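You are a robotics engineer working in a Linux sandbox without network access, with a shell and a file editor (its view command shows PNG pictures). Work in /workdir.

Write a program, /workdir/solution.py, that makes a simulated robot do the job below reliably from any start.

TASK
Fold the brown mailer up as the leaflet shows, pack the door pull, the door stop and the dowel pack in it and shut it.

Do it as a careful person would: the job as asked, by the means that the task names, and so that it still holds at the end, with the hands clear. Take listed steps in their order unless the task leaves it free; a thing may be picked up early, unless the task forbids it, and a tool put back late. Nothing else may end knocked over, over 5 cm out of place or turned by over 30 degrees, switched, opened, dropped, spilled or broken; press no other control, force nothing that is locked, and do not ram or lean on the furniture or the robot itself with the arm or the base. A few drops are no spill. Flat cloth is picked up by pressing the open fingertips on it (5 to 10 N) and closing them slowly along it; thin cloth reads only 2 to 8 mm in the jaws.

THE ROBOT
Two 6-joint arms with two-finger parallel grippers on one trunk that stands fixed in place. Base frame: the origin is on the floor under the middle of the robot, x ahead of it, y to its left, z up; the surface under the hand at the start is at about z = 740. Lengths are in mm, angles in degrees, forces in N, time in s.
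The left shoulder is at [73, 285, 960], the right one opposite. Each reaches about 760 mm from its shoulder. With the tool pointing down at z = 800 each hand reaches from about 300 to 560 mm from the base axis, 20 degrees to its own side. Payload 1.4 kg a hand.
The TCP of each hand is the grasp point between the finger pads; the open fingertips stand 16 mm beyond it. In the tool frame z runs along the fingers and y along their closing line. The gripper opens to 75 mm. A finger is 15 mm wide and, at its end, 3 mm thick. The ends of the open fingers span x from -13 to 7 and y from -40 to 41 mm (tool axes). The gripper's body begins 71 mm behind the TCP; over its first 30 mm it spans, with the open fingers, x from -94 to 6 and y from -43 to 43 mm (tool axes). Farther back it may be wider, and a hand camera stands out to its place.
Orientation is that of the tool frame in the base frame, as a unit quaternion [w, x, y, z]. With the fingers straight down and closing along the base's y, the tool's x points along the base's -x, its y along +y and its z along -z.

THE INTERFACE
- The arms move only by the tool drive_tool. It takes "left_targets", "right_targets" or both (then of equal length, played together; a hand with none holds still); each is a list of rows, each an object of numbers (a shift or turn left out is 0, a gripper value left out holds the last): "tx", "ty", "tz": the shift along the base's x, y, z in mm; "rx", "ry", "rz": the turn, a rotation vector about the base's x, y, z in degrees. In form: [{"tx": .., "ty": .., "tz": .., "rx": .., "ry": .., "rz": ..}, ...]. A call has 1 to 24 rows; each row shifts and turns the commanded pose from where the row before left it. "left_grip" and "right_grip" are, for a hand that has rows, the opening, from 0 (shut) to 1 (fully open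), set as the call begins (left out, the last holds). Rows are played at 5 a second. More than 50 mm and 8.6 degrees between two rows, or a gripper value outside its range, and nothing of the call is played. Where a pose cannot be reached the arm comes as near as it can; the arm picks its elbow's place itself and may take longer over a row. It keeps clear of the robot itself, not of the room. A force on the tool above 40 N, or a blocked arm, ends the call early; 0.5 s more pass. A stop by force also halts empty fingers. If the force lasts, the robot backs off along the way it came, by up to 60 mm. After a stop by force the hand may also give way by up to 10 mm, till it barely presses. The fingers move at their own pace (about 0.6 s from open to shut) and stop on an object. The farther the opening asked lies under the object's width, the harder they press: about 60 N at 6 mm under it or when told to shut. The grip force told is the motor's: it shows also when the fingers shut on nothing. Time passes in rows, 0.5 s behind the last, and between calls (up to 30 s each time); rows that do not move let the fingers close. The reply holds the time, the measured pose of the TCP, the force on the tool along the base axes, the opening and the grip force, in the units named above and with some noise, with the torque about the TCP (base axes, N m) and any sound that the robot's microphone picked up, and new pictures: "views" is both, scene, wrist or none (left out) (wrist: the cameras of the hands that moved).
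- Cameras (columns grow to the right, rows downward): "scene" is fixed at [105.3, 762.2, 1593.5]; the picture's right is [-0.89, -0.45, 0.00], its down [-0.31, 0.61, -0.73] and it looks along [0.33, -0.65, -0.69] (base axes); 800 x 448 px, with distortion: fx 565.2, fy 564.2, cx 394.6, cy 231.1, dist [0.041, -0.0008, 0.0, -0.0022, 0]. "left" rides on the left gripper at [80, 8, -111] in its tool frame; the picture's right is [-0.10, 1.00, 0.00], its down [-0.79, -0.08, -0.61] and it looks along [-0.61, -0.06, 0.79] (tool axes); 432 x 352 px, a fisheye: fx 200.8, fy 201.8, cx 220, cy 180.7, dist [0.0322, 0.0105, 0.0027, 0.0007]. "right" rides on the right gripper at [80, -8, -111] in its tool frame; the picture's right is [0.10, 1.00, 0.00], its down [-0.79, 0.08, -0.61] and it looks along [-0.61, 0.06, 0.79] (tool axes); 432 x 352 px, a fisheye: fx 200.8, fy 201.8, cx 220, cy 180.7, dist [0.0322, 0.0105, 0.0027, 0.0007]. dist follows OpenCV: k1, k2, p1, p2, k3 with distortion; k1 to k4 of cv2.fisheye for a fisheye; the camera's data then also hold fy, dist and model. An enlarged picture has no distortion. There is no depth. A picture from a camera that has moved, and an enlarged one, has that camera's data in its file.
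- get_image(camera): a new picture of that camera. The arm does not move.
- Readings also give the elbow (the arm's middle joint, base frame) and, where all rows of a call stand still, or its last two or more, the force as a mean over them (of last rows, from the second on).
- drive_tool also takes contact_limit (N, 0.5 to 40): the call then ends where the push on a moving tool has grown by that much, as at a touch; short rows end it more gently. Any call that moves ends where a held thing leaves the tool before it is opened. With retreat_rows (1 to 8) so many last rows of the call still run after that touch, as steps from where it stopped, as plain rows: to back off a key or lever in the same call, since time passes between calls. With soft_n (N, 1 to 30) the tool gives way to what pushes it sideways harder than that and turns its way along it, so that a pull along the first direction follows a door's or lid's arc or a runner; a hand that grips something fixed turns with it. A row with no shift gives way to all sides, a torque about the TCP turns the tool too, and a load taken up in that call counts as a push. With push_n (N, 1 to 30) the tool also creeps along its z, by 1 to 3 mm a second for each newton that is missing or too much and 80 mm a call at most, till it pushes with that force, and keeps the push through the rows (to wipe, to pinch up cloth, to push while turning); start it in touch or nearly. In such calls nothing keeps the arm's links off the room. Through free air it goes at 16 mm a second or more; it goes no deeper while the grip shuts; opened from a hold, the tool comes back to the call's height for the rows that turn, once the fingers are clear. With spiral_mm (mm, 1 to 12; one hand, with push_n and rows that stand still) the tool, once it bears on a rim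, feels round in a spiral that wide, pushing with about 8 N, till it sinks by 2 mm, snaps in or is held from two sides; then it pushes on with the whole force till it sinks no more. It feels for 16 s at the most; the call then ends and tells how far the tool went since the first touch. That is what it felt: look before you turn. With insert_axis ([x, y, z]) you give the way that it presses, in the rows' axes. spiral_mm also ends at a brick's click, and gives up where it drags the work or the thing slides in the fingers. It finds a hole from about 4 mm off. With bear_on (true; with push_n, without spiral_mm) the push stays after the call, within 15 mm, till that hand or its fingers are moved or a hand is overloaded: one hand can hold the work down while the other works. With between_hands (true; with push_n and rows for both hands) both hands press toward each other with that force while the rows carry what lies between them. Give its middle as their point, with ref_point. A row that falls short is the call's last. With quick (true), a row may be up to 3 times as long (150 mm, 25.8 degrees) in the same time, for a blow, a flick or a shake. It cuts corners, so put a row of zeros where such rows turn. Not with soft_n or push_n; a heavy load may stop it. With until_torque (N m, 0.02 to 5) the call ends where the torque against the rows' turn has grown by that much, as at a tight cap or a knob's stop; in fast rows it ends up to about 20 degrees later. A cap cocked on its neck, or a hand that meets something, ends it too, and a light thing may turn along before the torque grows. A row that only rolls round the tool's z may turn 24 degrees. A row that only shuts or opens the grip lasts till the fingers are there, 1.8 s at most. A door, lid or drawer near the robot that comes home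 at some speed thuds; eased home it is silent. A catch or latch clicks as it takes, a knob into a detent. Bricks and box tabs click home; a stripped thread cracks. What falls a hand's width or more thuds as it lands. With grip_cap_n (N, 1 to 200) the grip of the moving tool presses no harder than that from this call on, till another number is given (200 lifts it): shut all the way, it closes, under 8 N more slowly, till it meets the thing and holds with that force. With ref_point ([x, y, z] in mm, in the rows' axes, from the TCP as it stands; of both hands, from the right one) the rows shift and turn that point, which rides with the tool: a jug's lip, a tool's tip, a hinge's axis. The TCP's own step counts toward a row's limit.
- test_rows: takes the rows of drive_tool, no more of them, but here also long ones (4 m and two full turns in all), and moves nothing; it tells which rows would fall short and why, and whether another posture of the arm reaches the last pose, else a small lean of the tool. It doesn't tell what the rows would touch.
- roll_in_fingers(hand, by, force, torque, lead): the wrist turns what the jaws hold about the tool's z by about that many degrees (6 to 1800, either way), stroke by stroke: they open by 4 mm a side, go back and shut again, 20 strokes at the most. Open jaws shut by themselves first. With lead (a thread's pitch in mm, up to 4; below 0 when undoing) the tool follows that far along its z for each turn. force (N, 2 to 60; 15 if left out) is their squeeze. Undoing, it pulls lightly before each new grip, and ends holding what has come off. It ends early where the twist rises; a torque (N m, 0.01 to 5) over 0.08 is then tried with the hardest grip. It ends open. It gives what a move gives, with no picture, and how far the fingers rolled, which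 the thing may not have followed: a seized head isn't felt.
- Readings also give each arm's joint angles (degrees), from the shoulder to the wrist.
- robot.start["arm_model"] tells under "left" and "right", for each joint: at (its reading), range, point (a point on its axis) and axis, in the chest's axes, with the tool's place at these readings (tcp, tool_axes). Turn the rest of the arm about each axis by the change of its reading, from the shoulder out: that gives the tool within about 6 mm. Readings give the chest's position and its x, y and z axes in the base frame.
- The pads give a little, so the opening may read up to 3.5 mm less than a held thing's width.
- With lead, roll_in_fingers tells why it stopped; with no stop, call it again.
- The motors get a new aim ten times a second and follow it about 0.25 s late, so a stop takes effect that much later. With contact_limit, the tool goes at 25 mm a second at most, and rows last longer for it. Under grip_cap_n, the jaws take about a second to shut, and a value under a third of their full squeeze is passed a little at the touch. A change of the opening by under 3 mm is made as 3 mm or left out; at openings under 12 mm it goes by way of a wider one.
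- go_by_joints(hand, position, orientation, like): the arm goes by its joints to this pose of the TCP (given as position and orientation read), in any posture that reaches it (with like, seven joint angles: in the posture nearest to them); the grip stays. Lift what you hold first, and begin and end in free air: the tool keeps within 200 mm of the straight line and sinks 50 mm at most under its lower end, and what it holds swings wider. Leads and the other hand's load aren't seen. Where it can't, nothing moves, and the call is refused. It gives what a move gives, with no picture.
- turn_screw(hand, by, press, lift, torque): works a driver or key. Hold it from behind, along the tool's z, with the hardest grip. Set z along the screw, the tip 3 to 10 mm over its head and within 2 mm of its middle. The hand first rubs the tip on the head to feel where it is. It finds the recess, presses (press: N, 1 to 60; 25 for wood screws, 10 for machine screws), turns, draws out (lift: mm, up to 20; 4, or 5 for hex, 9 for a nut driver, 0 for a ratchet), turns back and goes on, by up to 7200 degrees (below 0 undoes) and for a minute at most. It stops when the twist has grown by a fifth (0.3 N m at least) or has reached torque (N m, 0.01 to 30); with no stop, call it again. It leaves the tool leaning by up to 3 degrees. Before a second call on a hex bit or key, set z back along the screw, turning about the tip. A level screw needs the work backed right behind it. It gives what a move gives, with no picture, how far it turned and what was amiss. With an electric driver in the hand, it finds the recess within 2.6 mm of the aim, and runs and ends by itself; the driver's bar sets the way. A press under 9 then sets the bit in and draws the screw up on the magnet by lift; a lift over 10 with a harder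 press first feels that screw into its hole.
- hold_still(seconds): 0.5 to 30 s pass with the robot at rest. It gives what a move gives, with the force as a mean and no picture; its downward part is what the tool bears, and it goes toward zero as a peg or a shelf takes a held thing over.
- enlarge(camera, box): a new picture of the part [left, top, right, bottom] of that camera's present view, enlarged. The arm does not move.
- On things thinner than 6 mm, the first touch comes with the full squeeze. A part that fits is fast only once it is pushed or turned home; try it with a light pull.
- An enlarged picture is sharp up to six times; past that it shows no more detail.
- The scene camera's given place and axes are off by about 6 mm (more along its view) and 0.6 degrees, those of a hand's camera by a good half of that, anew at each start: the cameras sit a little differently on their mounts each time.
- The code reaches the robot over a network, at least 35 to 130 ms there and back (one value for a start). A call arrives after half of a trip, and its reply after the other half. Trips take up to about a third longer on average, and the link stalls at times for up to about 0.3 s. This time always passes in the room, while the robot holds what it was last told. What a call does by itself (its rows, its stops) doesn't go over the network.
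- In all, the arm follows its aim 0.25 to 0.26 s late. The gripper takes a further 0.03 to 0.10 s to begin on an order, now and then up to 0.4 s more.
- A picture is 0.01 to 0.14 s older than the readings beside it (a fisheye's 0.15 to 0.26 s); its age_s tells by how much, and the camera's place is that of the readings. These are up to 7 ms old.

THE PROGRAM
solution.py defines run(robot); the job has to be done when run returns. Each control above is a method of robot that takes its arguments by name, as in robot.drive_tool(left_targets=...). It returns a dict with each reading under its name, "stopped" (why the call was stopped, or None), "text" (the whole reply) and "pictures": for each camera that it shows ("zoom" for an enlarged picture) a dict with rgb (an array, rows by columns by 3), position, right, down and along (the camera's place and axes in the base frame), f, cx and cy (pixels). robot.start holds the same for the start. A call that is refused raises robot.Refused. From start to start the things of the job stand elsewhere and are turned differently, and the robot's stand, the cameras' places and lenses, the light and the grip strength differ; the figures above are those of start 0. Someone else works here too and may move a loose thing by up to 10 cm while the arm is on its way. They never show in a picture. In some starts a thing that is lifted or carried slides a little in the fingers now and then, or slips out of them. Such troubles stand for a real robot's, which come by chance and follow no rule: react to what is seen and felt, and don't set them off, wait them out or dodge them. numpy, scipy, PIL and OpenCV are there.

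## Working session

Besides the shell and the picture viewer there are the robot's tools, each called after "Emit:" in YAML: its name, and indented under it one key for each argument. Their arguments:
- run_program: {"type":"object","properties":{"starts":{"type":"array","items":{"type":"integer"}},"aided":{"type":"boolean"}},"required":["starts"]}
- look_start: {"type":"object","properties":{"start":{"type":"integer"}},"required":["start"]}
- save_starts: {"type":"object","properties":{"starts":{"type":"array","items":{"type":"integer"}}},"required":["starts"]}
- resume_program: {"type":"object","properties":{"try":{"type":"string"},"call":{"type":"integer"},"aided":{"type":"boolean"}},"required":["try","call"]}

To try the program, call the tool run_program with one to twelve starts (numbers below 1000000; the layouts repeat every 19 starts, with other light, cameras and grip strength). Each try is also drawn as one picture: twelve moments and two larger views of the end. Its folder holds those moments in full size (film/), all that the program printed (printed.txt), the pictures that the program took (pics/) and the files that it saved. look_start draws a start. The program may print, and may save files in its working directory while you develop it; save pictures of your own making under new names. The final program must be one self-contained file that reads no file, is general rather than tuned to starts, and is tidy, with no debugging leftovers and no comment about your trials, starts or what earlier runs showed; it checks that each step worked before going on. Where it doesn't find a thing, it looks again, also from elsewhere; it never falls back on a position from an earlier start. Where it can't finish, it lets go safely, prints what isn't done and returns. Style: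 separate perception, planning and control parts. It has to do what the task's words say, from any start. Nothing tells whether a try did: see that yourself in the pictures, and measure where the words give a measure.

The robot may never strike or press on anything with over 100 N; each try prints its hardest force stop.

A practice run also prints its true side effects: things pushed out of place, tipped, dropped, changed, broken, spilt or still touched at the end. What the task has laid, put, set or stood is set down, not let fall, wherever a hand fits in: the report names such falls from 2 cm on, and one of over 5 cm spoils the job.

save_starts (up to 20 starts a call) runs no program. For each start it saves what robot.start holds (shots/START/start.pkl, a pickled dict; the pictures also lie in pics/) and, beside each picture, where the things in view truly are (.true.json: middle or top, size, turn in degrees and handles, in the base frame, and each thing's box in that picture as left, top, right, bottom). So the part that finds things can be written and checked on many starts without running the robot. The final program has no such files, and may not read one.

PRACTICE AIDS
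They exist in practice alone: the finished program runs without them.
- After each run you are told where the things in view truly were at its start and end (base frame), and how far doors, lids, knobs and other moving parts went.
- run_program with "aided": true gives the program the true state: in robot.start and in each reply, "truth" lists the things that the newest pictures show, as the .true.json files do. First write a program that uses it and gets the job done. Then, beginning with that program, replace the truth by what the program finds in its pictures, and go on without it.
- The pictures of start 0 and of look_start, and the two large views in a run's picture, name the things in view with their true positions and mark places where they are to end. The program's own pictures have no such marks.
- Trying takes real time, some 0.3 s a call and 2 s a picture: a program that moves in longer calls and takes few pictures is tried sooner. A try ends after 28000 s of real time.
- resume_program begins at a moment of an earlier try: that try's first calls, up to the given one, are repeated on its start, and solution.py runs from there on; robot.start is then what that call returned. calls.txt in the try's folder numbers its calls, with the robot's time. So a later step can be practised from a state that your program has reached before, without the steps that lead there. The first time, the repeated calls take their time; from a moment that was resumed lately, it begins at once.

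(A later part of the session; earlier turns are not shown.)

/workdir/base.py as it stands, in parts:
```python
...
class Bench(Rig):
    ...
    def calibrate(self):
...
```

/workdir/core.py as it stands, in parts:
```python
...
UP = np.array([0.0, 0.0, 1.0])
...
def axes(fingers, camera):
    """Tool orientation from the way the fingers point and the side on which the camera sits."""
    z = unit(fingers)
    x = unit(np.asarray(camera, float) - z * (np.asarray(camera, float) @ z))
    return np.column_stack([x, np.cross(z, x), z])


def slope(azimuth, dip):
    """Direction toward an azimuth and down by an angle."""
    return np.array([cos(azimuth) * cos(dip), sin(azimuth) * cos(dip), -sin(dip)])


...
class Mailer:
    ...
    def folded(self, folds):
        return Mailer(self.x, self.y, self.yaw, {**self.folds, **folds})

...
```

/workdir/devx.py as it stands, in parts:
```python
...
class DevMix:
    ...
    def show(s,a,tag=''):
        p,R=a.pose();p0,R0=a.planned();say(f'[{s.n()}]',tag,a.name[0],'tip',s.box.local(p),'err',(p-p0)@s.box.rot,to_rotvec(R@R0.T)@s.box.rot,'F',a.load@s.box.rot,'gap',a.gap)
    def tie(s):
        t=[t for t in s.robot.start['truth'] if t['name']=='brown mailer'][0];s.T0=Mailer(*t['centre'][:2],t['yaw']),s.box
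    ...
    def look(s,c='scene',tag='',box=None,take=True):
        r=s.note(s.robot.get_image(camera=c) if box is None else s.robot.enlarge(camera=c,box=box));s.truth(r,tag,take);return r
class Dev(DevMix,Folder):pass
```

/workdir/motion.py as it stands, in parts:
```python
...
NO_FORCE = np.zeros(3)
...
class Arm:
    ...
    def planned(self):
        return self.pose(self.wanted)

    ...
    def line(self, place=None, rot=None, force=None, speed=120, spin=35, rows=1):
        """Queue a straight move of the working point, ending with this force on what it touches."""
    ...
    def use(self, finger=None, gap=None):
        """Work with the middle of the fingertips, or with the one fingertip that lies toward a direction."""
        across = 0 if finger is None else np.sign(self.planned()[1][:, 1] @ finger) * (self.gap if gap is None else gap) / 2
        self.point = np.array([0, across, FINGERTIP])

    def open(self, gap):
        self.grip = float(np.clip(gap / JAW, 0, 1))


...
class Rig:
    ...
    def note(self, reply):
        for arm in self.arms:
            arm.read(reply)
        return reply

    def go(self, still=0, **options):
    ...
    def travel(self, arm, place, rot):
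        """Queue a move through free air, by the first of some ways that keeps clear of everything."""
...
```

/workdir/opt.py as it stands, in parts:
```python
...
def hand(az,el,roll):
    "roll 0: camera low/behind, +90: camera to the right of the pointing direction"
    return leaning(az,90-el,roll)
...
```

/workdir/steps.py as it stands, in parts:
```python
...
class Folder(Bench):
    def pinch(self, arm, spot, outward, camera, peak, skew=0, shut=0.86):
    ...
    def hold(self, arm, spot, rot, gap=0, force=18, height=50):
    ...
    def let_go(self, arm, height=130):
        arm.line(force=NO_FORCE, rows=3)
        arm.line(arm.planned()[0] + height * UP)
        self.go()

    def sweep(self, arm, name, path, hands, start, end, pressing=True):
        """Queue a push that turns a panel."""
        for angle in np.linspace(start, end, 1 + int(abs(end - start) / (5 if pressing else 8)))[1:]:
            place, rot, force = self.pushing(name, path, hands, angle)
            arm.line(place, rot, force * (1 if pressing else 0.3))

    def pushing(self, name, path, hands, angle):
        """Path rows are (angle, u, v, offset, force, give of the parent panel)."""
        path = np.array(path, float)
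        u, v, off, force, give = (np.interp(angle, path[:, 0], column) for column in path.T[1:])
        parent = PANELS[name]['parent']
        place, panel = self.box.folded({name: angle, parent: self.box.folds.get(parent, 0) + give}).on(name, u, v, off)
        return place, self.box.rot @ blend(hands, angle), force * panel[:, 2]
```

```bash
cd /workdir && cat steps.py devx.py x4.py x6.py x7.py x8.py tape.py b.sh d.sh v.sh
```

```text
from base import *
U, V = np.array([1.0, 0, 0]), np.array([0, 1.0, 0])


def hand(azimuth, dip, roll=0):
    return leaning(azimuth, 90 - dip, roll)


def blend(keys, at):
    """Tool axes between keys of (parameter, tool axes)."""
    rotations = Rotation.from_matrix([key[1] for key in keys])
    return Slerp([key[0] for key in keys], rotations)(np.clip(at, keys[0][0], keys[-1][0])).as_matrix()


class Folder(Bench):
    def pinch(self, arm, spot, outward, camera, peak, skew=0, shut=0.86):
        box = self.box

        def tool(a):
            return box.rot @ axes((outward * sin(a) - UP * cos(a)) * cos(skew) - camera * sin(skew), camera)
        place = box.point(spot)
        arm.use()
        arm.open(JAW)
        self.travel(arm, place + box.rot @ outward * JAW / 2 + 70 * UP, tool(-5))
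        self.go()
        arm.use(-box.rot @ outward, JAW)
        arm.line(place + 12 * UP, speed=70)
        self.settle(arm)
        self.show(arm, 'over')
        arm.line(place, speed=20)
        arm.line(force=-22 * UP, rows=4)
        self.go(still=1)
        self.show(arm, 'pressed')
        arm.open(shut * JAW)
        self.go(still=5, grip_cap_n=14)
        self.show(arm, 'closed')
        arm.use(-box.rot @ outward)
        arm.line(place, tool(peak), spin=20)
        self.go(still=1)
        self.show(arm, 'tilted')
        self.look(arm.name)
        arm.open(JAW)
        self.go(still=2)
        arm.line(force=NO_FORCE, rows=3)
        arm.line(place + 30 * UP)
        arm.line(place + 110 * UP, tool(10), spin=45)
        self.go(still=1)

    def hold(self, arm, spot, rot, gap=0, force=18, height=50):
        place = self.box.point(spot)
        arm.use()
        arm.open(gap)
        self.travel(arm, place + height * UP, self.box.rot @ rot)
        arm.line(place + 12 * UP, speed=70)
        arm.line(place, speed=20)
        arm.line(force=-force * UP, rows=4)
        self.go()

    def let_go(self, arm, height=130):
        arm.line(force=NO_FORCE, rows=3)
        arm.line(arm.planned()[0] + height * UP)
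        self.go()

    def sweep(self, arm, name, path, hands, start, end, pressing=True):
        """Queue a push that turns a panel."""
        for angle in np.linspace(start, end, 1 + int(abs(end - start) / (5 if pressing else 8)))[1:]:
            place, rot, force = self.pushing(name, path, hands, angle)
            arm.line(place, rot, force * (1 if pressing else 0.3))

    def pushing(self, name, path, hands, angle):
        """Path rows are (angle, u, v, offset, force, give of the parent panel)."""
        path = np.array(path, float)
        u, v, off, force, give = (np.interp(angle, path[:, 0], column) for column in path.T[1:])
        parent = PANELS[name]['parent']
        place, panel = self.box.folded({name: angle, parent: self.box.folds.get(parent, 0) + give}).on(name, u, v, off)
        return place, self.box.rot @ blend(hands, angle), force * panel[:, 2]
from base import *
np.set_printoptions(precision=1,suppress=True,linewidth=200)
def say(*a):
    with open('dbg.txt','a') as f: print(*[round(float(x),1) if isinstance(x,float) else np.array(x) if isinstance(x,list) and x and isinstance(x[0],float) else x for x in a],file=f)
def pname(n): return n.replace('brown mailer ','').replace(' wall top',' top').replace(' wall','').replace('lid wing','wing').replace('tuck flap','tuck')
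def short(n): return n.replace('left ','L').replace('right ','R').replace('front ear','fe').replace('back ear','be')
class DevMix:
    def note(s,r):
        if 'left_position' in r: Rig.note(s,r)
        for l in r['text'].split('\n'):
            if 'sound' in l or 'click' in l or 'heard' in l: say('   SOUND',l)
        return r
    def n(s): return s.robot.__dict__.get('n',0)
    def show(s,a,tag=''):
        p,R=a.pose();p0,R0=a.planned();say(f'[{s.n()}]',tag,a.name[0],'tip',s.box.local(p),'err',(p-p0)@s.box.rot,to_rotvec(R@R0.T)@s.box.rot,'F',a.load@s.box.rot,'gap',a.gap)
    def tie(s):
        t=[t for t in s.robot.start['truth'] if t['name']=='brown mailer'][0];s.T0=Mailer(*t['centre'][:2],t['yaw']),s.box
    def cal(s,p): return s.T0[1].point(s.T0[0].local(p))
    def truth(s,r,tag='',take=True):
        T=r.get('truth',[]);box=s.box;F={pname(t['name']):t['now'] for t in T if 'now' in t};txt=''
        for t in T:
            if t['name']=='brown mailer':
                p=s.cal(t['centre']);box=Mailer(p[0],p[1],t['yaw']+s.T0[1].yaw-s.T0[0].yaw,box.folds);txt=f"{p[0]:.0f} {p[1]:.0f} z{t['centre'][2]:.0f} yaw {box.yaw:.1f} tilt {t['tilt']}"
        say(f'[{s.n()}]',tag,'TRUTH',txt,' '.join(f"{short(k)}={v:.0f}" for k,v in sorted(F.items()) if abs(v)>.7))
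        if take: s.box=box.folded(F)
    def look(s,c='scene',tag='',box=None,take=True):
        r=s.note(s.robot.get_image(camera=c) if box is None else s.robot.enlarge(camera=c,box=box));s.truth(r,tag,take);return r
class Dev(DevMix,Folder):pass
BACK=[(17,65,272,24,.5,0),(42,65,272,13,1,0),(63,65,189,9,1.2,0),(85,65,150,8,2,0),(110,60,118,7,2.5,0),(142,55,116,4,4,0)]
BACKH=[(a,axes(f,c)) for a,f,c in[(17,(-.9,-.1,-.42),(0,-1,.1)),(45,(-.9,-.25,-.3),(0,-.7,.7)),(70,(-.8,-.45,-.35),(0,-.9,.45)),(110,(-.5,-.5,-.7),(0,-1,-.1)),(160,(-.2,-.1,-1),(0,-1,0))]]
FRONT=[(22,-45,-122,12,0,0),(70,-45,-120,6,2,0),(142,-45,-117,3,4,0)]
FRONTH=[(24,axes(slope(68,44),U)),(70,axes(slope(64,48),U)),(145,axes(slope(55,56),(1,-.6,0)))]
EAR=lambda s:[(-25,149,s*100,6,0,0),(0,149,s*100,6,0,0),(50,149,s*100,6,.8,8),(90,147,s*100,6,1.2,3),(148,147,s*100,3,2,-10)]
FEH=[(0,hand(235,62,3)),(145,hand(204,65,-27))]
BEH=[(0,hand(132,66,-109)),(70,hand(151,65,-16)),(145,hand(123,57,4))]
def part1(robot):
    H=Dev(robot);L,R=H.arms
    H.calibrate();H.tie();H.look('scene',take=False)
    H.pinch(R,np.array([50,-64,3]),-V,U,60);H.look('right')
    H.pinch(R,np.array([118,62.5,3]),V,U,60,shut=.72);H.look("right",take=False)
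    H.box=b=H.box.folded({'back':18,'front':50})
    R.use();R.open(0);p,r,f=H.pushing('back',BACK,BACKH,17);H.travel(R,p+120*UP+b.rot@U*70,r);H.go(grip_cap_n=200)
    H.hold(L,(-8,-32,3),hand(108,45,100),height=130,force=14);H.show(L);H.look('right');b=H.box
    p,r,f=H.pushing('back',BACK,BACKH,17);R.line(p+b.rot@U*70);R.line(p,speed=60)
    for a,c in((17,92),(92,127),(127,142)):H.sweep(R,'back',BACK,BACKH,a,c);H.go(still=1);H.show(R,c);H.look('right',take=False)
    H.sweep(R,'back',[BACK[-2],BACK[-1]],BACKH,142,58,False);R.line(R.planned()[0]+b.rot@[120,40,60],force=NO_FORCE);H.go();H.look('right');H.let_go(L,60)
    p,r,f=H.pushing('front',FRONT,FRONTH,22);H.travel(L,p+H.box.rot@[-15,-35,0],r);H.go()
    H.hold(R,(25,32,3),hand(170,74,0));H.show(R);H.look('right')
    p,r,f=H.pushing('front',FRONT,FRONTH,22);L.line(p,speed=50)
    for a,b in((22,92),(92,127),(127,143)):H.sweep(L,'front',FRONT,FRONTH,a,b);H.go(still=1);H.show(L,b);H.look('left',take=False)
    H.sweep(L,'front',FRONT,FRONTH,143,58,False);L.line(L.planned()[0]+H.box.rot@[-20,-30,70],force=NO_FORCE);H.go();H.look('left');H.let_go(R,80);H.look('right')
    return H
EAR=lambda s:[(-25,150,s*102,6,0,0),(0,150,s*102,6,0,0),(50,150,s*102,6,.8,7),(90,148,s*101,6,1.2,3),(148,147,s*98,3,2,-6)]
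FEH=[(0,hand(168,40,-20)),(70,hand(180,42,-20)),(145,hand(189,45,10))]
BEH=[(0,hand(190,30,55)),(70,hand(145,40,60)),(145,hand(130,52,50))]
def slide(H,handles,goal):
    box=H.box;spin=wrap(goal.yaw-box.yaw);count=1+int(max(abs(spin)/2.5,np.linalg.norm(goal.origin-box.origin)/12))
    way=[Mailer(*(box.origin+f*(goal.origin-box.origin))[:2],box.yaw+f*spin,box.folds) for f in np.linspace(0,1,count+1)]
    some=[way[0],way[count//2],way[-1]];trees=[cKDTree(b.cloud()) for b in some];rots={}
    for arm,h in zip(H.arms,handles):
        arm.use();arm.open(0);best=None
        for lean in(0,-25,25):
            for tilt in(5,20,35):
                for roll in(0,-45,45):
                    az=heading(some[1].point(h)-arm.chain.points[0]);rot=turn(slope(az,0),lean)@leaning(az,tilt,roll);s=[]
                    for b,T in zip(some,trees):
                        q,e=arm.posture(b.point(h),rot);s.append(min(arm.room(q,T,beyond=45),2*arm.margin(q)-e,22))
                    s=min(s)-.1*(abs(lean)+tilt)-.02*abs(roll)
                    if best is None or s>best[0]:best=s,rot,(lean,tilt,roll)
        say(best[0],best[2]);rots[arm]=best[1];H.hold(arm,h,box.rot.T@best[1],force=9,height=70)
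    for a,b in zip(way,way[1:]):
        for arm,h in zip(H.arms,handles):arm.line(b.point(h),force=-9*UP+5*unit(b.point(h)-a.point(h)),speed=1e3)
    H.go(still=1);H.box=way[-1]
    for arm in H.arms:H.show(arm);arm.line(force=NO_FORCE,rows=3);arm.line(arm.planned()[0]+110*UP)
    H.go();H.look('left')
def part2(robot):
    H=part1(robot);L,R=H.arms
    H.rest(R);slide(H,[(-205,0,3),(205,0,3)],Mailer(410,0,-90));H.rest(L)
    H.pinch(R,np.array([186,0,3]),U,-V,55,skew=20);H.look('right')
    H.travel(R,H.box.point((250,-40,130)),H.box.rot@hand(170,60,45));H.go()
    H.hold(L,(-45,-5,3),hand(40,58,-30));H.show(L);H.look('right')
    for name,s,K in(('right front ear',-1,FEH),('right back ear',1,BEH)):
        R.use();R.open(0);p,r,f=H.pushing(name,EAR(s),K,-20);H.travel(R,p-35*r[:,2],r);R.line(p,speed=60);H.go(grip_cap_n=200)
        for a,b in((-20,50),(50,100),(100,148)):H.sweep(R,name,EAR(s),K,a,b);H.go(still=1);H.show(R,b);H.look('right',take=False)
        H.sweep(R,name,EAR(s),K,148,62,False);R.line(R.planned()[0]+H.box.rot@[50,0,60],force=NO_FORCE);H.go();H.look('right')
    return H
def upright(H,arm,name,sv,dip,top=84):
    wall=name.split()[1];b=H.box
    def at(w):
        p,fr=b.folded({wall:w}).on(name,152,sv*106);n=fr[:,2];d=b.rot@slope(90,dip);d=unit(d-n*(d@n));x=np.cross(n,d)
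        return p,axes(d,x*np.sign(x@b.rot@(-V*sin(dip)-UP*cos(dip))))
    arm.use();arm.open(28);p,r=at(b.folds[wall]);H.travel(arm,p-55*r[:,2],r);H.go();arm.line(p,speed=60);H.go(still=1)
    arm.open(0);H.go(still=5,grip_cap_n=8);H.show(arm)
    for w in np.linspace(b.folds[wall],top,8)[1:]:arm.line(*at(w))
    H.go(still=2);H.show(arm);H.look('right');arm.open(28);H.go(still=2);p,r=arm.planned();arm.line(p-60*r[:,2]);H.go();H.look('right')
def part3(robot):
    H=part2(robot);L,R=H.arms;H.look('scene')
    upright(H,R,'right back ear',1,55);upright(H,R,'right front ear',-1,68)
    return H
def roll(H,R,keys,v=-12,skew=20):
    b=H.box
    for u,z,dip,gap,look,*f in keys:
        r=b.rot@axes((-U*cos(dip)-UP*sin(dip))*cos(skew)+V*sin(skew),-V)
        if gap is not None:
            if R.queue:H.go()
            R.open(gap);H.go(still=3);R.use(b.rot@(UP-U),gap)
        R.line(b.point((u,v,z)),r,speed=50,spin=25,force=b.rot@np.array(f[0] if f else NO_FORCE,float))
        if look:H.go(still=2);H.show(R);H.look('right',take=False)
def run(robot):
    H=part3(robot);L,R=H.arms;b=H.box
    R.use();R.open(0);H.travel(R,b.point((285,-12,38)),b.rot@axes((-U*cos(30)-UP*sin(30))*cos(20)+V*sin(20),-V));H.go(grip_cap_n=200)
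    roll(H,R,[(232,8,30,None,1),(205,55,30,None,1),(191,79,30,55,1),(149,102,30,None,1)])
    roll(H,R,[(135,106,30,44,0),(120,106,30,None,1),(100,103,35,None,1),(82,93,50,None,1),(72,80,70,None,1),(68,66,85,None,1),(69,48,90,None,1)])
    for gap in(32,20,10):
        R.use(b.rot@-U,gap);R.open(gap);R.line(b.point((111-gap,-12,40)),rows=3);H.go(still=3);H.show(R);H.look('right',take=False)
BACK=[(17,65,272,24,.5,0),(42,65,272,13,1,0),(63,65,189,9,1.2,0),(85,65,150,8,2,0),(110,60,118,7,2.5,0),(142,55,116,4,4,0)]
BACKH=[(a,axes(f,c)) for a,f,c in[(17,(-.9,-.1,-.42),(0,-1,.1)),(45,(-.9,-.25,-.3),(0,-.7,.7)),(70,(-.8,-.45,-.35),(0,-.9,.45)),(110,(-.5,-.5,-.7),(0,-1,-.1)),(160,(-.2,-.1,-1),(0,-1,0))]]
FRONT=[(22,-45,-122,12,0,0),(70,-45,-120,6,2,0),(142,-45,-117,3,4,0)]
FRONTH=[(24,axes(slope(68,44),U)),(70,axes(slope(64,48),U)),(145,axes(slope(55,56),(1,-.6,0)))]
EAR=lambda s:[(-25,149,s*100,6,0,0),(0,149,s*100,6,0,0),(50,149,s*100,6,.8,8),(90,147,s*100,6,1.2,3),(148,147,s*100,3,2,-10)]
FEH=[(0,hand(235,62,3)),(145,hand(204,65,-27))]
BEH=[(0,hand(132,66,-109)),(70,hand(151,65,-16)),(145,hand(123,57,4))]
def part1(robot):
    H=Dev(robot);L,R=H.arms
    H.calibrate();H.tie();H.look('scene',take=False)
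    H.pinch(R,np.array([50,-64,3]),-V,U,60);H.look('right')
    H.pinch(R,np.array([118,62.5,3]),V,U,60,shut=.72);H.look("right",take=False)
    H.box=b=H.box.folded({'back':18,'front':50})
    R.use();R.open(0);p,r,f=H.pushing('back',BACK,BACKH,17);H.travel(R,p+120*UP+b.rot@U*70,r);H.go(grip_cap_n=200)
    H.hold(L,(-8,-32,3),hand(108,45,100),height=130,force=14);H.show(L);H.look('right');b=H.box
    p,r,f=H.pushing('back',BACK,BACKH,17);R.line(p+b.rot@U*70);R.line(p,speed=60)
    for a,c in((17,92),(92,127),(127,142)):H.sweep(R,'back',BACK,BACKH,a,c);H.go(still=1);H.show(R,c);H.look('right',take=False)
    H.sweep(R,'back',[BACK[-2],BACK[-1]],BACKH,142,58,False);R.line(R.planned()[0]+b.rot@[120,40,60],force=NO_FORCE);H.go();H.look('right');H.let_go(L,60)
    p,r,f=H.pushing('front',FRONT,FRONTH,22);H.travel(L,p+H.box.rot@[-15,-35,0],r);H.go()
    H.hold(R,(25,32,3),hand(170,74,0));H.show(R);H.look('right')
    p,r,f=H.pushing('front',FRONT,FRONTH,22);L.line(p,speed=50)
    for a,b in((22,92),(92,127),(127,143)):H.sweep(L,'front',FRONT,FRONTH,a,b);H.go(still=1);H.show(L,b);H.look('left',take=False)
    def back(tag):
        H.sweep(L,'front',FRONT,FRONTH,143,58,False);H.go(still=2);H.look('left',tag,take=False);H.sweep(L,'front',FRONT,FRONTH,58,143);H.go(still=1)
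    for T in([8],[15],[30],[30,30],[30]*4):
        for s in T:H.note(robot.hold_still(seconds=s))
        H.look('left',take=False);back(str(sum(T)))
def run(robot):part1(robot)
import pickle as _pk
class Tape:
    "development only: records replies; replays the first calls of an earlier try before going live"
    def __init__(s,robot):
        s.r=robot;s.Refused=robot.Refused;s.old=[];s.n=0;s.f=open('tape.pkl','wb');s.start=robot.start
        if RESUME:
            f=open(f'/workdir/runs/{RESUME[0]}/tape.pkl','rb');s.start=_pk.load(f);s.old=[_pk.load(f) for _ in range(RESUME[1])]
        _pk.dump(s.start,s.f)
    def __getattr__(s,name):
        def call(**k):
            if s.n<len(s.old):
                n0,k0,r=s.old[s.n]
                if n0!=name: raise RuntimeError(f'tape differs at {s.n+1}: {n0} vs {name}')
            else:
                try:r=dict(getattr(s.r,name)(**k))
                except s.Refused as e:r=str(e)
            s.n+=1;_pk.dump((name,k,r),s.f);s.f.flush()
            if s.n==len(s.old): open('dbg.txt','w').write(f'--- live after call {s.n}\n')
            if isinstance(r,str):raise s.Refused(r)
            return r
        return call
_run=run
def run(robot): _run(Tape(robot))
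python3 build.py core.py motion.py sight.py base.py steps.py devx.py "$@"
cat $(ls -d runs/* | tail -1)/dbg.txt | cut -c1-${1:-200} | head -${2:-60}
# montage of the last N pictures of the newest run: sh v.sh N cols scale
d=$(ls -d runs/* | tail -1); python3 mont.py ${2:-2} ${3:-1.5} tmp/m.png $(ls $d/pics/*.png | tail -${1:-2})
```

View /workdir/start0/pics/000_scene.png

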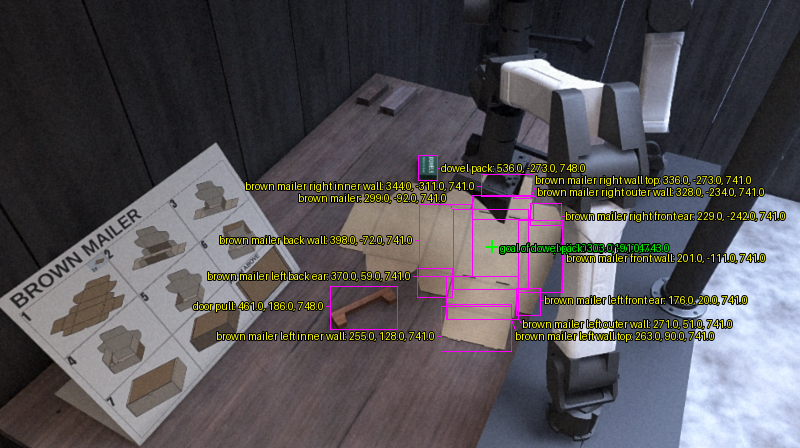

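```bash
cd /workdir && cat check.py opt2.py g13.py && ls runs | tail -12 && ls runs/047*/ runs/047*/film && cat runs/047*/dbg.txt | cut -c1-220
```

```text
"dev only: clearance checker and renderer"
from core import *
import pickle
np.set_printoptions(precision=1,suppress=True,linewidth=200)
_m=pickle.load(open('/workdir/shots/17/start.pkl','rb'))['arm_model']
CH={h:Chain(_m[h]) for h in _m}
def xmin(h): return np.interp(h,[0,20,40,55,68,72],[-6,-20,-38,-58,-90,-94])
def thick(h): return np.interp(h,[0,25,65,72],[2.5,7,22,22])
def hand_points(gap):
    P={}
    for s,nm in((1,'f+'),(-1,'f-')):
        pts=[]
        for h in np.r_[0:73:4]:
            for x in np.linspace(xmin(h),6.5,max(2,int((6.5-xmin(h))/8)+1)):
                for y in(gap/2,gap/2+thick(h)):pts.append((x,s*y,16-h,0))
        pts=np.array(pts);P['tip'+nm[1]]=pts[pts[:,2]>3];P[nm]=pts[pts[:,2]<=3]
    w=max(41,gap/2+22)
    P['plate']=np.array([(x,y,16-h,0) for x in np.linspace(-94,6,11) for y in np.linspace(-w,w,11) for h in(72,80,88)]+[(x,y,16-h,0) for x in np.linspace(-94,6,11) for y in np.linspace(-43,43,9) for h in(100,112)])
    P['motor']=np.array([(-44,0,16-h,30) for h in range(115,185,12)])
    P['cam']=np.array([(90,0,-122,22),(80,0,-111,16)]+[(x,0,-128+(x-90)*.0,8) for x in range(-10,80,10)])
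    return P
_hp={}
def robot_points(h,q,gap):
    p,R,pts,ax=CH[h].links(q);g=round(gap)
    if g not in _hp:_hp[g]=hand_points(g)
    P={k:np.c_[v[:,:3]@R.T+p,v[:,3]] for k,v in _hp[g].items()}
    cap=lambda a,b,r:np.c_[np.linspace(a,b,max(2,int(np.linalg.norm(b-a)/15))),np.full(max(2,int(np.linalg.norm(b-a)/15)),r)]
    P['upper']=cap(pts[1],pts[2],40);P['fore']=cap(pts[2],pts[3],36);P['J4']=np.r_[cap(pts[3]-ax[3]*12,pts[3]+ax[3]*12,38),cap(pts[3],pts[4],26)]
    P['J5']=cap(pts[4],pts[4]-ax[4]*38,42)
    return P
def poly_dist(poly,X):
    a=poly;b=np.roll(poly,-1,0);d=b-a
    t=np.clip(((X[:,None]-a)*d).sum(-1)/(d*d).sum(-1),0,1)
    D=np.linalg.norm(X[:,None]-(a+t[...,None]*d),axis=-1).min(1)
    return np.where(inside(poly,X),0,D)
def panel_clear(P,fr,name):
    R,t=fr[name];L=(P[:,:3]-t)@R;d2=poly_dist(PANELS[name]['outline'],L[:,:2])
    d=(np.hypot(d2,L[:,2])-P[:,3]).min()-1.5
    ins=d2==0
    if ins.any() and L[ins,2].min()<0<L[ins,2].max() and d<5: d=min(d,-min(-L[ins,2].min(),L[ins,2].max()))
    return d
def clearances(state,box,limit=15):
    "state {hand:(q,gap)}"
    out={};PP={h:robot_points(h,*s) for h,s in state.items()};fr=box.frames() if box else {}
    for h,P in PP.items():
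        for k,X in P.items():
            out[h[0],k,'table']=(X[:,2]-X[:,3]).min()-TABLE
            if k!='upper': out[h[0],k,'shelf']=(np.hypot(np.maximum(X[:,0]-162,0),np.maximum(X[:,2]-852,0))-X[:,3]).min()
            if k in('upper',):continue
            for n in fr:
                R,t=fr[n];c=R@np.r_[PANELS[n]['outline'].mean(0),0]+t
                if np.linalg.norm(X[:,:3]-c,axis=1).min()<190: out[h[0],k,n]=panel_clear(X,fr,n)
    if len(PP)==2:
        for k,A in PP['left'].items():
            for k2,B in PP['right'].items():
                A2=A[::max(1,len(A)//40)];B2=B[::max(1,len(B)//40)]
                out['LR',k,k2]=(np.linalg.norm(A2[:,None,:3]-B2[None,:,:3],axis=-1)-A2[:,None,3]-B2[None,:,3]).min()-25
    return {k:v for k,v in out.items() if v<limit}
def ik(h,p,R,tip=(0,0,16),q=None):
    c=CH[h];tcp=p-R@np.array(tip,float)
    if q is None:
        best=None
        for roll in(0,-80,80):
            q0=np.array([heading(tcp-c.points[0]),50,60,40,90,roll]);r=c.solve(tcp,R,q0)
            if best is None or r[1]<best[1]:best=r
            if best[1]<.1:break
        return best
    return c.solve(tcp,R,q)
def margin(h,q):
    r=CH[h].range;m=np.minimum(q-r[:,0],r[:,1]-q);m[2]=min(m[2],165-q[2]);return m.min(),int(m.argmin())+1
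def render(state,box,az=200,el=35,scale=.8,size=(440,360),c=(400,0,830)):
    f=-np.array([cos(el)*cos(az),cos(el)*sin(az),sin(el)]);r=unit(np.cross(f,UP));d=np.cross(f,r)
    im=np.full((size[1],size[0],3),245,np.uint8);pr=lambda X:(np.c_[(X-c)@r,(X-c)@d]*scale+np.array(size)/2)
    zb=np.full(im.shape[:2],1e9);Y,Xg=np.mgrid[:size[1],:size[0]]
    for x in range(200,801,100):cv2.line(im,*[tuple(a) for a in pr(np.array([[x,-500,740],[x,500,740.]])).astype(int)],(215,215,215))
    for y in range(-500,501,100):cv2.line(im,*[tuple(a) for a in pr(np.array([[200,y,740],[800,y,740.]])).astype(int)],(215,215,215))
    for n,(R,t) in (box.frames() if box else {}).items():
        X=np.c_[PANELS[n]['outline'],np.zeros(len(PANELS[n]['outline']))]@R.T+t;m=np.zeros(im.shape[:2],np.uint8);uv=pr(X).round().astype(np.int32)
        cv2.fillPoly(m,[uv],1);cv2.polylines(m,[uv],True,2);nn=R[:,2]
        if abs(nn@f)<.02:continue
        z=((t-c)@nn-((Xg-size[0]/2)*(r@nn)+(Y-size[1]/2)*(d@nn))/scale)/(f@nn);k=(m>0)&(z<zb);zb[k]=z[k]
        im[k]=np.array([120,180,225])*(.6+.4*abs(nn@unit([.3,.5,1])));im[k&(m==2)]=(30,50,80)
    for h,s in state.items():
        for k,P in robot_points(h,*s).items():
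            col=np.array({'cam':(0,160,0),'J5':(0,0,200),'plate':(90,90,90)}.get(k,(200,80,0) if k[0] in'ft' and k!='fore' else (150,150,150)))
            for (u,v),z,rad in zip(pr(P[:,:3]),(P[:,:3]-c)@f,P[:,3]):
                rr=max(rad,2.5)*scale;a,b,e,g=max(0,int(v-rr)),max(0,int(v+rr+1)),max(0,int(u-rr)),max(0,int(u+rr+1))
                dd=rr*rr-(Xg[a:b,e:g]-u)**2-(Y[a:b,e:g]-v)**2;zz=z-np.sqrt(np.maximum(dd,0))/scale;m=(dd>0)&(zz<zb[a:b,e:g])
                zb[a:b,e:g][m]=zz[m];im[a:b,e:g][m]=(col*(.5+.5*np.sqrt(dd[m]/rr/rr))[:,None])
    return im
def evaluate(h,frames,other=None,limit=8,show=None,quiet=False,skip=lambda k:False):
    "frames: list of (p,R,tip,gap,box); returns worst things"
    q=None;worst={};mm=(999,0,0);miss=0;ims=[];qs=[]
    for i,(p,R,tip,gap,box) in enumerate(frames):
        q,e=ik(h,p,R,tip,q);miss=max(miss,e);qs.append(q);mm=min(mm,(*margin(h,q),i));st={h:(q,gap),**(other or {})}
        for k,v in clearances(st,box,limit).items():
            if not k[1].startswith('tip') and not skip(k) and v<worst.get(k,(99,))[0]:worst[k]=(v,i)
        if show and i in show: ims+=[render(st,box,az,el) for az,el in((0,89),(-60,25))]
    if not quiet:
        print(f'miss {miss:.1f} margin {mm[0]:.0f} J{mm[1]}@{mm[2]}',' | '.join(f"{'/'.join(k)} {v:.0f}@{i}" for k,(v,i) in sorted(worst.items(),key=lambda x:x[1])[:7]))
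    if ims:
        from mont import mont
        mont(ims[::2]+ims[1::2],len(ims)//2,'/workdir/tmp/m.png')
    return miss,mm[0],min([v for v,i in worst.values()]+[limit]),qs
"dev: hand-key optimiser with exact panel distances"
from opt import *
EDG={n:(p['outline'],np.roll(p['outline'],-1,0)-p['outline']) for n,p in PANELS.items()}
def pdist(P,fr,name):
    R,t=fr[name];L=(P-t)@R;a,d=EDG[name];X=L[:,None,:2]-a
    D=np.linalg.norm(X-np.clip((X*d).sum(-1)/(d*d).sum(-1),0,1)[...,None]*d,axis=-1).min(1)
    return np.hypot(np.where(inside(a,L[:,:2]),0,D),L[:,2])
def slack(a,q,F,gap,why=False):
    "F: dict(T=tree,fr=frames,names=exact panels,o=other spheres)"
    a.gap=gap;P,r=a.spheres(q);p,R=a.pose(q);h=np.linalg.norm(P-p,axis=1);k=h>14;P,r,h=P[k],r[k],h[k];need=np.minimum(.2*h,15)
    D={'things':F['T'].query(P)[0]-r-1.5-need,'table':P[:,2]-TABLE-r-.6*need,'shelf':np.hypot(np.maximum(P[:,0]-162,0),np.maximum(P[:,2]-852,0))-r-15}
    for n in F['names']:D[n]=pdist(P,F['fr'],n)-r-1.5-need
    if F.get('o') is not None:D['arm']=(np.linalg.norm(P[:,None]-F['o'][0],axis=-1)-F['o'][1]).min(1)-r-35
    n=min(D,key=lambda n:D[n].min())
    return (D[n].min(),n,round(h[D[n].argmin()])) if why else D[n].min()
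def frame(at,p,b,names,o=None,skip=()):
    return dict(at=at,p=p,rot=b.rot,fr=b.frames(),names=names,T=tree(b,list(names)+list(skip)),o=o)
def score2(a,frames,keys,gap=0,cap=10,verbose=False):
    S=[]
    for FF in frames:
        q=None
        for F in FF:
            R=F['rot']@blend(keys,F['at']);q,e=a.posture(F['p'],R) if q is None else a.chain.solve(F['p']-R@a.point,R,q,steps=12)
            c=slack(a,q,F,gap,True);S.append(min(c[0],margin(a,q)-8-e,cap))
            if verbose:print('  ',round(F['at']),q,'slack',round(c[0]),*c[1:],'miss',round(e,1))
    S=np.array(S);K=np.array(keys)[:,1:]
    return S.min()+.5*S.mean()-.01*np.abs(np.diff(K,axis=0)).sum()
def tune2(a,frames,keys,gap=0,n=200,step=16,seed=0,cap=10):
    g=np.random.default_rng(seed);K=np.array(keys,float);s=score2(a,frames,K,gap,cap)
    for i in range(n):
        N=K.copy();d=g.normal(size=(len(K),3))*step*(.15**(i/n))*[1,.6,1.5]
        N[:,1:]+=d*(g.random((len(K),1))<.5) if i%3 else d[0]
        t=score2(a,frames,N,gap,cap)
        if t>s:s,K=t,N
    return round(s,1),np.round(K).astype(int).tolist()
from opt2 import *
R=ARM['right']
for name,sv,ws in(('right back ear',1,(43,60,75,92)),('right front ear',-1,(55,70,92))):
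 for dip in(30,45,60,75,90):
  o=[]
  for w in ws:
    b=Mailer(410,0,-90,{'front':65,'back':60,'lid':-3,'right inner':25,'right front ear':78,'right back ear':76,name.split()[1]:w})
    p,fr=b.on(name,152,sv*(64+42));n=fr[:,2];d=b.rot@slope(90,dip);d=unit(d-n*(d@n));y=n;x=np.cross(y,d);x=x if x@b.rot@(-V*sin(dip)-UP*cos(dip))>0 else -x
    r=axes(d,x);q,e=R.posture(p,r);F=frame(0,p,b,[],held('left',b,(-45,-5,3),(40,58,-30)),skip=[name]);s=slack(R,q,F,25,True);o.append(f'{w}: {s[0]:.0f} {s[1]} {s[2]} m{margin(R,q)-e:.0f}')
  print(name,dip,' | '.join(o))
038_start13
039_start13
040_start13
041_start13
042_start13
043_start13
044_start13
045_start13
046_start13
047_start13
048_start13
049_start13
runs/047_start13/:
calls.txt
dbg.txt
film
film.png
pics
printed.txt
solution.py
tape.pkl

runs/047_start13/film:
00_368s.png
01_368s.png
02_389s.png
03_389s.png
04_389s.png
05_410s.png
06_410s.png
07_448s.png
08_448s.png
09_448s.png
10_465s.png
11_465s.png
--- live after call 167
[167]  TRUTH 412 -2 z741 yaw -93.5 tilt 0 back=62 front=72 Lfe=-1 Rbe=75 Rfe=78 Rinner=42 Router=54 Rtop=7 Rwing=1
[169]  r tip [120.1 -13.6 105.6] err [ 0.1 -1.6 -0.4] [0.  0.2 0.3] F [2.1 0.7 3.7] gap 44.2
[170]  TRUTH 412 -2 z741 yaw -93.5 tilt 0 back=61 front=70 Lfe=-1 Rbe=79 Rfe=82 Rinner=42 Router=70 Rtop=7
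[171]  r tip [ 97.8 -13.3 106. ] err [-2.2 -1.3  3. ] [0.  0.8 0.5] F [ 0.6 -1.2 -0.7] gap 44.2
[172]  TRUTH 412 -2 z741 yaw -93.5 tilt 0 back=60 front=70 Lfe=-1 Rbe=86 Rfe=87 Rinner=40 Router=83 Rtop=7
[173]  r tip [ 76.8 -10.8 100.1] err [-5.2  1.2  7.1] [0.8 1.3 0.9] F [-0.3 -1.2  0.9] gap 44.2
[174]  TRUTH 412 -2 z741 yaw -93.5 tilt 0 back=60 front=70 Lfe=-1 Rbe=96 Rfe=98 Rinner=45 Router=93 Rtop=8
[175]  r tip [64.8 -9.6 86. ] err [-7.2  2.4  6. ] [0.8 1.6 1.1] F [ 0.7 -3.7  1.7] gap 44.2
[176]  TRUTH 412 -2 z741 yaw -93.5 tilt 0 back=60 front=68 Lfe=-1 Rbe=104 Rfe=108 Rinner=60 Router=97 Rtop=14
[177]  r tip [60.8 -9.1 76.6] err [-7.2  2.9 10.6] [0.7 1.5 0.7] F [ 3.1 -3.3  5.8] gap 44.1
[178]  TRUTH 412 -2 z741 yaw -93.5 tilt 0 back=60 front=67 Lfe=-1 Rbe=107 Rfe=113 Rinner=74 Router=99 Rtop=13
[179]  r tip [59.7 -9.3 74.2] err [-9.3  2.7 26.2] [1.  2.1 1. ] F [ 4.3 -4.7 13.7] gap 44.0
[180]  TRUTH 412 -2 z741 yaw -93.5 tilt 0 back=60 front=65 Lfe=-1 Rbe=108 Rfe=113 Rinner=75 Router=99 Rtop=13
[181]  r tip [64.6 -8.9 73.1] err [-14.4   3.1  33. ] [1.3 2.5 1.1] F [ 0.2 -5.6 23. ] gap 35.2
[182]  TRUTH 412 -2 z741 yaw -93.5 tilt 0 back=61 front=64 Lfe=-1 Rbe=108 Rfe=112 Rinner=80 Router=99 Rtop=10
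[183]  r tip [75.2 -8.4 73.5] err [-15.8   3.6  33.5] [1.1 4.7 0.1] F [ 1.7 -3.3 14.1] gap 25.7
[184]  TRUTH 412 -2 z741 yaw -93.5 tilt 0 back=62 front=63 Lfe=-1 Rbe=110 Rfe=112 Rinner=83 Router=100 Rtop=8
[185]  r tip [82.3 -8.5 73.1] err [-18.7   3.5  33.1] [ 0.9  5.3 -0.2] F [ 3.4 -5.1 16.4] gap 22.4
[186]  TRUTH 412 -2 z741 yaw -93.5 tilt 0 back=62 front=62 Lfe=-1 Rbe=109 Rfe=112 Rinner=88 Router=100 Rtop=5
```

```bash
cd /workdir && cat runs/039_start13/dbg.txt | cut -c1-200 | head -30; sed -n 66,100p runs/039_start13/calls.txt | cut -c1-100; cat opt.py
```

```text
--- live after call 67
[67]  TRUTH 389 -45 z760 yaw -130.5 tilt 16 back=17 front=28 lid=-1
[71]  l tip [ -7.1 -33.2   0.1] err [ 0.9 -1.1 -2.9] [-0.7  0.6 -0.1] F [ 0.1 -4.8 17.1] gap 0.0
[72]  TRUTH 388 -44 z741 yaw -130.5 tilt 0 back=17 front=26 lid=-1
[74] 92 r tip [61.9 70.2 78.8] err [-1.7  1.2  0. ] [0.1 0.5 0.1] F [-0.3  2.4 -1.9] gap 0.0
[75]  TRUTH 388 -44 z741 yaw -130.5 tilt 0 back=87 front=26 lid=3
[76] 127 r tip [53.3 25.1 56.6] err [ -4.  -11.4   9.6] [-2.5  2.   0.9] F [-1.7  2.6  3.3] gap 0.0
[77]  TRUTH 388 -44 z741 yaw -130.5 tilt 0 back=126 front=26
[78] 142 r tip [45.6 18.8 51.1] err [-9.4 -6.7 14.4] [-2.2  3.4  0.3] F [-1.   2.7  6.6] gap 0.0
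[79]  TRUTH 388 -44 z741 yaw -130.5 tilt 0 back=133 front=26 lid=-10
[81]  TRUTH 388 -44 z741 yaw -130.5 tilt 0 back=62 front=26 Rwing=1
[87]  r tip [28.5 24.6  0.4] err [ 3.5 -7.4 -2.6] [-0.7 -0.8  0.8] F [-1.3 -0.8 23. ] gap 0.0
[88]  TRUTH 388 -44 z741 yaw -130.5 tilt 0 back=62 front=26 Rwing=1
[89] 92 l tip [-44.4 -74.2  50.6] err [ 0.6 -7.  -6.1] [-1.7 -0.4  0.3] F [-0.4 -7.4  1.7] gap 0.0
[90]  TRUTH 388 -44 z741 yaw -130.5 tilt 0 back=62 front=82 Rwing=1
[91] 127 l tip [-45.6 -37.9  41.5] err [-0.6 -3.3 -5. ] [-1.   0.1  0.2] F [ 1.6 -7.1  2.6] gap 0.0
[92]  TRUTH 388 -44 z741 yaw -130.5 tilt 0 back=62 front=126 Rwing=1
[93] 143 l tip [-46.  -30.6  34.3] err [-1.  -7.1 -1.5] [-1.8 -0.4  0.4] F [ 1.4 -7.2  6.5] gap 0.0
[94]  TRUTH 388 -44 z741 yaw -130.5 tilt 0 back=62 front=137 Lfe=-5 Rfe=-5
[96]  TRUTH 388 -44 z741 yaw -130.5 tilt 0 back=62 front=72 Lfe=-1 Rfe=-1 Rwing=1
[98]  TRUTH 388 -44 z741 yaw -130.5 tilt 0 back=62 front=72 Lfe=-1 Rfe=-1 Rwing=1 tuck=-1
[102]  TRUTH 388 -44 z741 yaw -130.5 tilt 0 back=62 front=72 Lfe=-1 Rfe=-1
   TRAVEL right lack 1.9 ends 31.4 -4.0
[104] 50 r tip [138.8 -45.8  39.6] err [ 0.9 -4.6 -2.7] [-0.8 -0.6  0.3] F [ 2.  -3.1  1. ] gap 0.0
[105]  TRUTH 388 -44 z741 yaw -130.5 tilt 0 back=62 front=84 Lfe=-1 Rfe=48
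[106] 100 r tip [108.6 -38.4  44.3] err [ 5.5 -3.7 -4.4] [-0.8 -1.6  0.3] F [ 4.4 -0.3 -0.9] gap 0.0
[107]  TRUTH 388 -44 z741 yaw -130.5 tilt 0 back=62 front=80 Lfe=-1 Rfe=106
[108] 148 r tip [ 69.8 -63.6  43.7] err [-1.2 -4.2 -1.3] [-0.7 -0.2  0.5] F [2.3 1.4 0.9] gap 0.0
[109]  TRUTH 388 -44 z741 yaw -130.5 tilt 0 back=62 front=57 Lfe=-1 Rfe=153
[111]  TRUTH 388 -44 z741 yaw -130.5 tilt 0 back=62 front=57 Lfe=-1 Rfe=79
66 150.6 s drive_tool
67 150.8 s get_image
68 167.1 s drive_tool
69 172.8 s drive_tool
70 178.2 s drive_tool
71 179.2 s drive_tool
72 179.3 s get_image
73 184.8 s drive_tool
74 186.4 s drive_tool
75 186.5 s get_image
76 188.7 s drive_tool
77 188.8 s get_image
78 190.2 s drive_tool
79 190.3 s get_image
80 194.2 s drive_tool
81 194.2 s get_image
82 196.1 s drive_tool
83 202.1 s drive_tool
84 207.5 s drive_tool
85 214.5 s drive_tool
86 219.9 s drive_tool
87 220.9 s drive_tool
88 221.0 s get_image
89 225.5 s drive_tool
90 225.6 s get_image
91 227.8 s drive_tool
92 227.9 s get_image
93 229.4 s drive_tool
94 229.4 s get_image
95 232.9 s drive_tool
96 233.0 s get_image
97 235.0 s drive_tool
98 235.2 s get_image
99 238.6 s drive_tool
100 244.2 s drive_tool
"dev: fast clearance + search helpers"
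from motion import *
import pickle,functools
np.set_printoptions(precision=1,suppress=True,linewidth=200)
ST=pickle.load(open('/workdir/shots/17/start.pkl','rb'));ARM={h:Arm(h,ST) for h in('left','right')}
U,V=np.array([1.,0,0]),np.array([0,1.,0])
def tree(box,skip=()):
    return cKDTree(np.vstack([SURFACES[n]@r.T+s for n,(r,s) in box.frames().items() if n not in skip]))
def margin(a,q): return np.minimum(q-a.chain.range[:,0],a.chain.range[:,1]-q).min()
def room(a,q,T,gap=0,other=None,hmin=15):
    a.gap=gap;P,r=a.spheres(q);p,R=a.chain.pose(q);k=(16-(P-p)@R[:,2]>hmin)|(np.linalg.norm(P-p,axis=1)>100);P,r=P[k],r[k]
    d=[(t.query(P)[0]-r-1.5).min() for t in T]+[(P[:,2]-TABLE-r).min()+3,(np.hypot(np.maximum(P[:,0]-162,0),np.maximum(P[:,2]-852,0))-r).min()]
    if other is not None:d.append((np.linalg.norm(P[:,None]-other[0],axis=-1)-other[1]-r[:,None]).min()-25)
    return min(d)
def hand(az,el,roll):
    "roll 0: camera low/behind, +90: camera to the right of the pointing direction"
    return leaning(az,90-el,roll)
def search(f,lo,hi,n=250,m=350,seed=0):
    g=np.random.default_rng(seed);lo,hi=np.array(lo,float),np.array(hi,float);X=[g.uniform(lo,hi) for _ in range(n)];S=sorted([(f(x),tuple(x)) for x in X])[::-1][:3];out=[]
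    for s,x in S:
        x=np.array(x)
        for i in range(m//3):
            y=np.clip(x+g.normal(size=len(x))*(hi-lo)*.12*.98**i,lo,hi);t=f(y)
            if t>s:s,x=t,y
        out.append((round(s,1),x))
    return sorted(out,key=lambda o:-o[0])
def blend(keys,at):
    return Slerp([k[0] for k in keys],Rotation.from_matrix([hand(*k[1:]) for k in keys]))(np.clip(at,keys[0][0],keys[-1][0])).as_matrix()
def held(h,box,spot,o,gap=0):
    a=ARM[h];a.gap=gap;q,e=a.posture(box.point(spot),box.rot@hand(*o))
    if e>1:print('holder miss',e)
    return a.spheres(q)
def score(a,frames,keys,gap=0,cap=25,verbose=False):
    "frames: lists (per layout) of (at,place,box rot,[trees],other)"
    S=[]
    for F in frames:
        q=None
        for at,p,r,T,o,*n in F:
            R=r@blend(keys,at);q,e=a.posture(p,R) if q is None else a.chain.solve(p-R@a.point,R,q,steps=12)
            c=room(a,q,T,gap,o,hmin=28);S.append(min(c,margin(a,q)*1.5-e,cap,*[100*(R[:,2]@m)+5-25*max(0,R[:,0]@-m*-1*0)-40*max(0,-R[:,0]@m) for m in n]))
            if verbose:print('  ',round(at),q,'room',round(c),'miss',round(e,1))
    S=np.array(S);K=np.array(keys)[:,1:]
    return S.min()+.3*S.mean()-.01*np.abs(np.diff(K,axis=0)).sum()
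def tune(a,frames,keys,gap=0,n=250,step=14,seed=0,cap=25):
    g=np.random.default_rng(seed);K=np.array(keys,float);s=score(a,frames,K,gap,cap)
    for i in range(n):
        N=K.copy();d=g.normal(size=(len(K),3))*step*.992**i*[1,.6,1.3]
        N[:,1:]+=d*(g.random((len(K),1))<.5) if i%3 else d[0]
        t=score(a,frames,N,gap,cap)
        if t>s:s,K=t,N
    return round(s,1),np.round(K).astype(int).tolist()
```

```bash
cd /workdir && cat > x9.py <<'EOF'
BACK=[(17,65,272,24,.5,0),(42,65,272,13,1,0),(63,65,189,9,1.2,0),(85,65,150,8,2,0),(110,60,118,7,2.5,0),(142,55,116,4,4,0),(160,55,116,4,4,0)]
BACKH=[(a,axes(f,c)) for a,f,c in[(17,(-.9,-.1,-.42),(0,-1,.1)),(45,(-.9,-.25,-.3),(0,-.7,.7)),(70,(-.8,-.45,-.35),(0,-.9,.45)),(110,(-.5,-.5,-.7),(0,-1,-.1)),(160,(-.2,-.1,-1),(0,-1,0))]]
FRONT=[(22,-45,-122,12,0,0),(70,-45,-120,6,2,0),(142,-45,-117,3,4,0)]
FRONTH=[(24,axes(slope(68,44),U)),(70,axes(slope(64,48),U)),(145,axes(slope(55,56),(1,-.6,0)))]
def dwell(H,s=8):H.note(H.robot.hold_still(seconds=s))
def part1(robot):
    H=Dev(robot);L,R=H.arms
    H.calibrate();H.tie();H.look('scene',take=False)
    H.pinch(R,np.array([50,-64,3]),-V,U,60);H.look('right')
    H.pinch(R,np.array([118,62.5,3]),V,U,60,shut=.72);H.look("right",take=False)
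    H.box=b=H.box.folded({'back':18,'front':50})
    R.use();R.open(0);p,r,f=H.pushing('back',BACK,BACKH,17);H.travel(R,p+120*UP+b.rot@U*70,r);H.go(grip_cap_n=200)
    H.hold(L,(-8,-32,3),hand(108,45,100),height=130,force=14);H.show(L);H.look('right');b=H.box
    p,r,f=H.pushing('back',BACK,BACKH,17);R.line(p+b.rot@U*70);R.line(p,speed=60)
    for a,c in((17,92),(92,127)):H.sweep(R,'back',BACK,BACKH,a,c);H.go(still=1);H.show(R,c);H.look('right',take=False)
    L.line(force=NO_FORCE,rows=3);p,r=L.planned();L.line(p+b.rot@[10,-45,55],speed=80);L.line(p+b.rot@[-30,-220,70]);H.go();H.show(R);H.look('left',take=False)
    H.sweep(R,'back',BACK,BACKH,127,148);H.go(still=1);H.show(R);dwell(H);H.show(R);H.look('left',take=False);H.look('right',take=False)
    H.sweep(R,'back',BACK[-3:],BACKH,148,70,False);R.line(R.planned()[0]+b.rot@[120,40,60],force=NO_FORCE);H.go();H.look('right');H.look('left')
    p,r,f=H.pushing('front',FRONT,FRONTH,22);H.travel(L,p+H.box.rot@[-15,-35,0],r);H.go()
    H.hold(R,(25,32,3),hand(170,74,0));H.show(R);H.look('right')
    p,r,f=H.pushing('front',FRONT,FRONTH,22);L.line(p,speed=50)
    for a,b in((22,92),(92,149)):H.sweep(L,'front',FRONT,FRONTH,a,b);H.go(still=1);H.show(L,b);H.look('left',take=False)
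    dwell(H);H.look('left',take=False)
    H.sweep(L,'front',FRONT,FRONTH,149,70,False);L.line(L.planned()[0]+H.box.rot@[-20,-30,70],force=NO_FORCE);H.go();H.look('left');H.let_go(R,80);H.look('right')
    return H
def run(robot):part1(robot)
EOF
sh b.sh x9.py 039_start13:77
```

```text
(no output)
```

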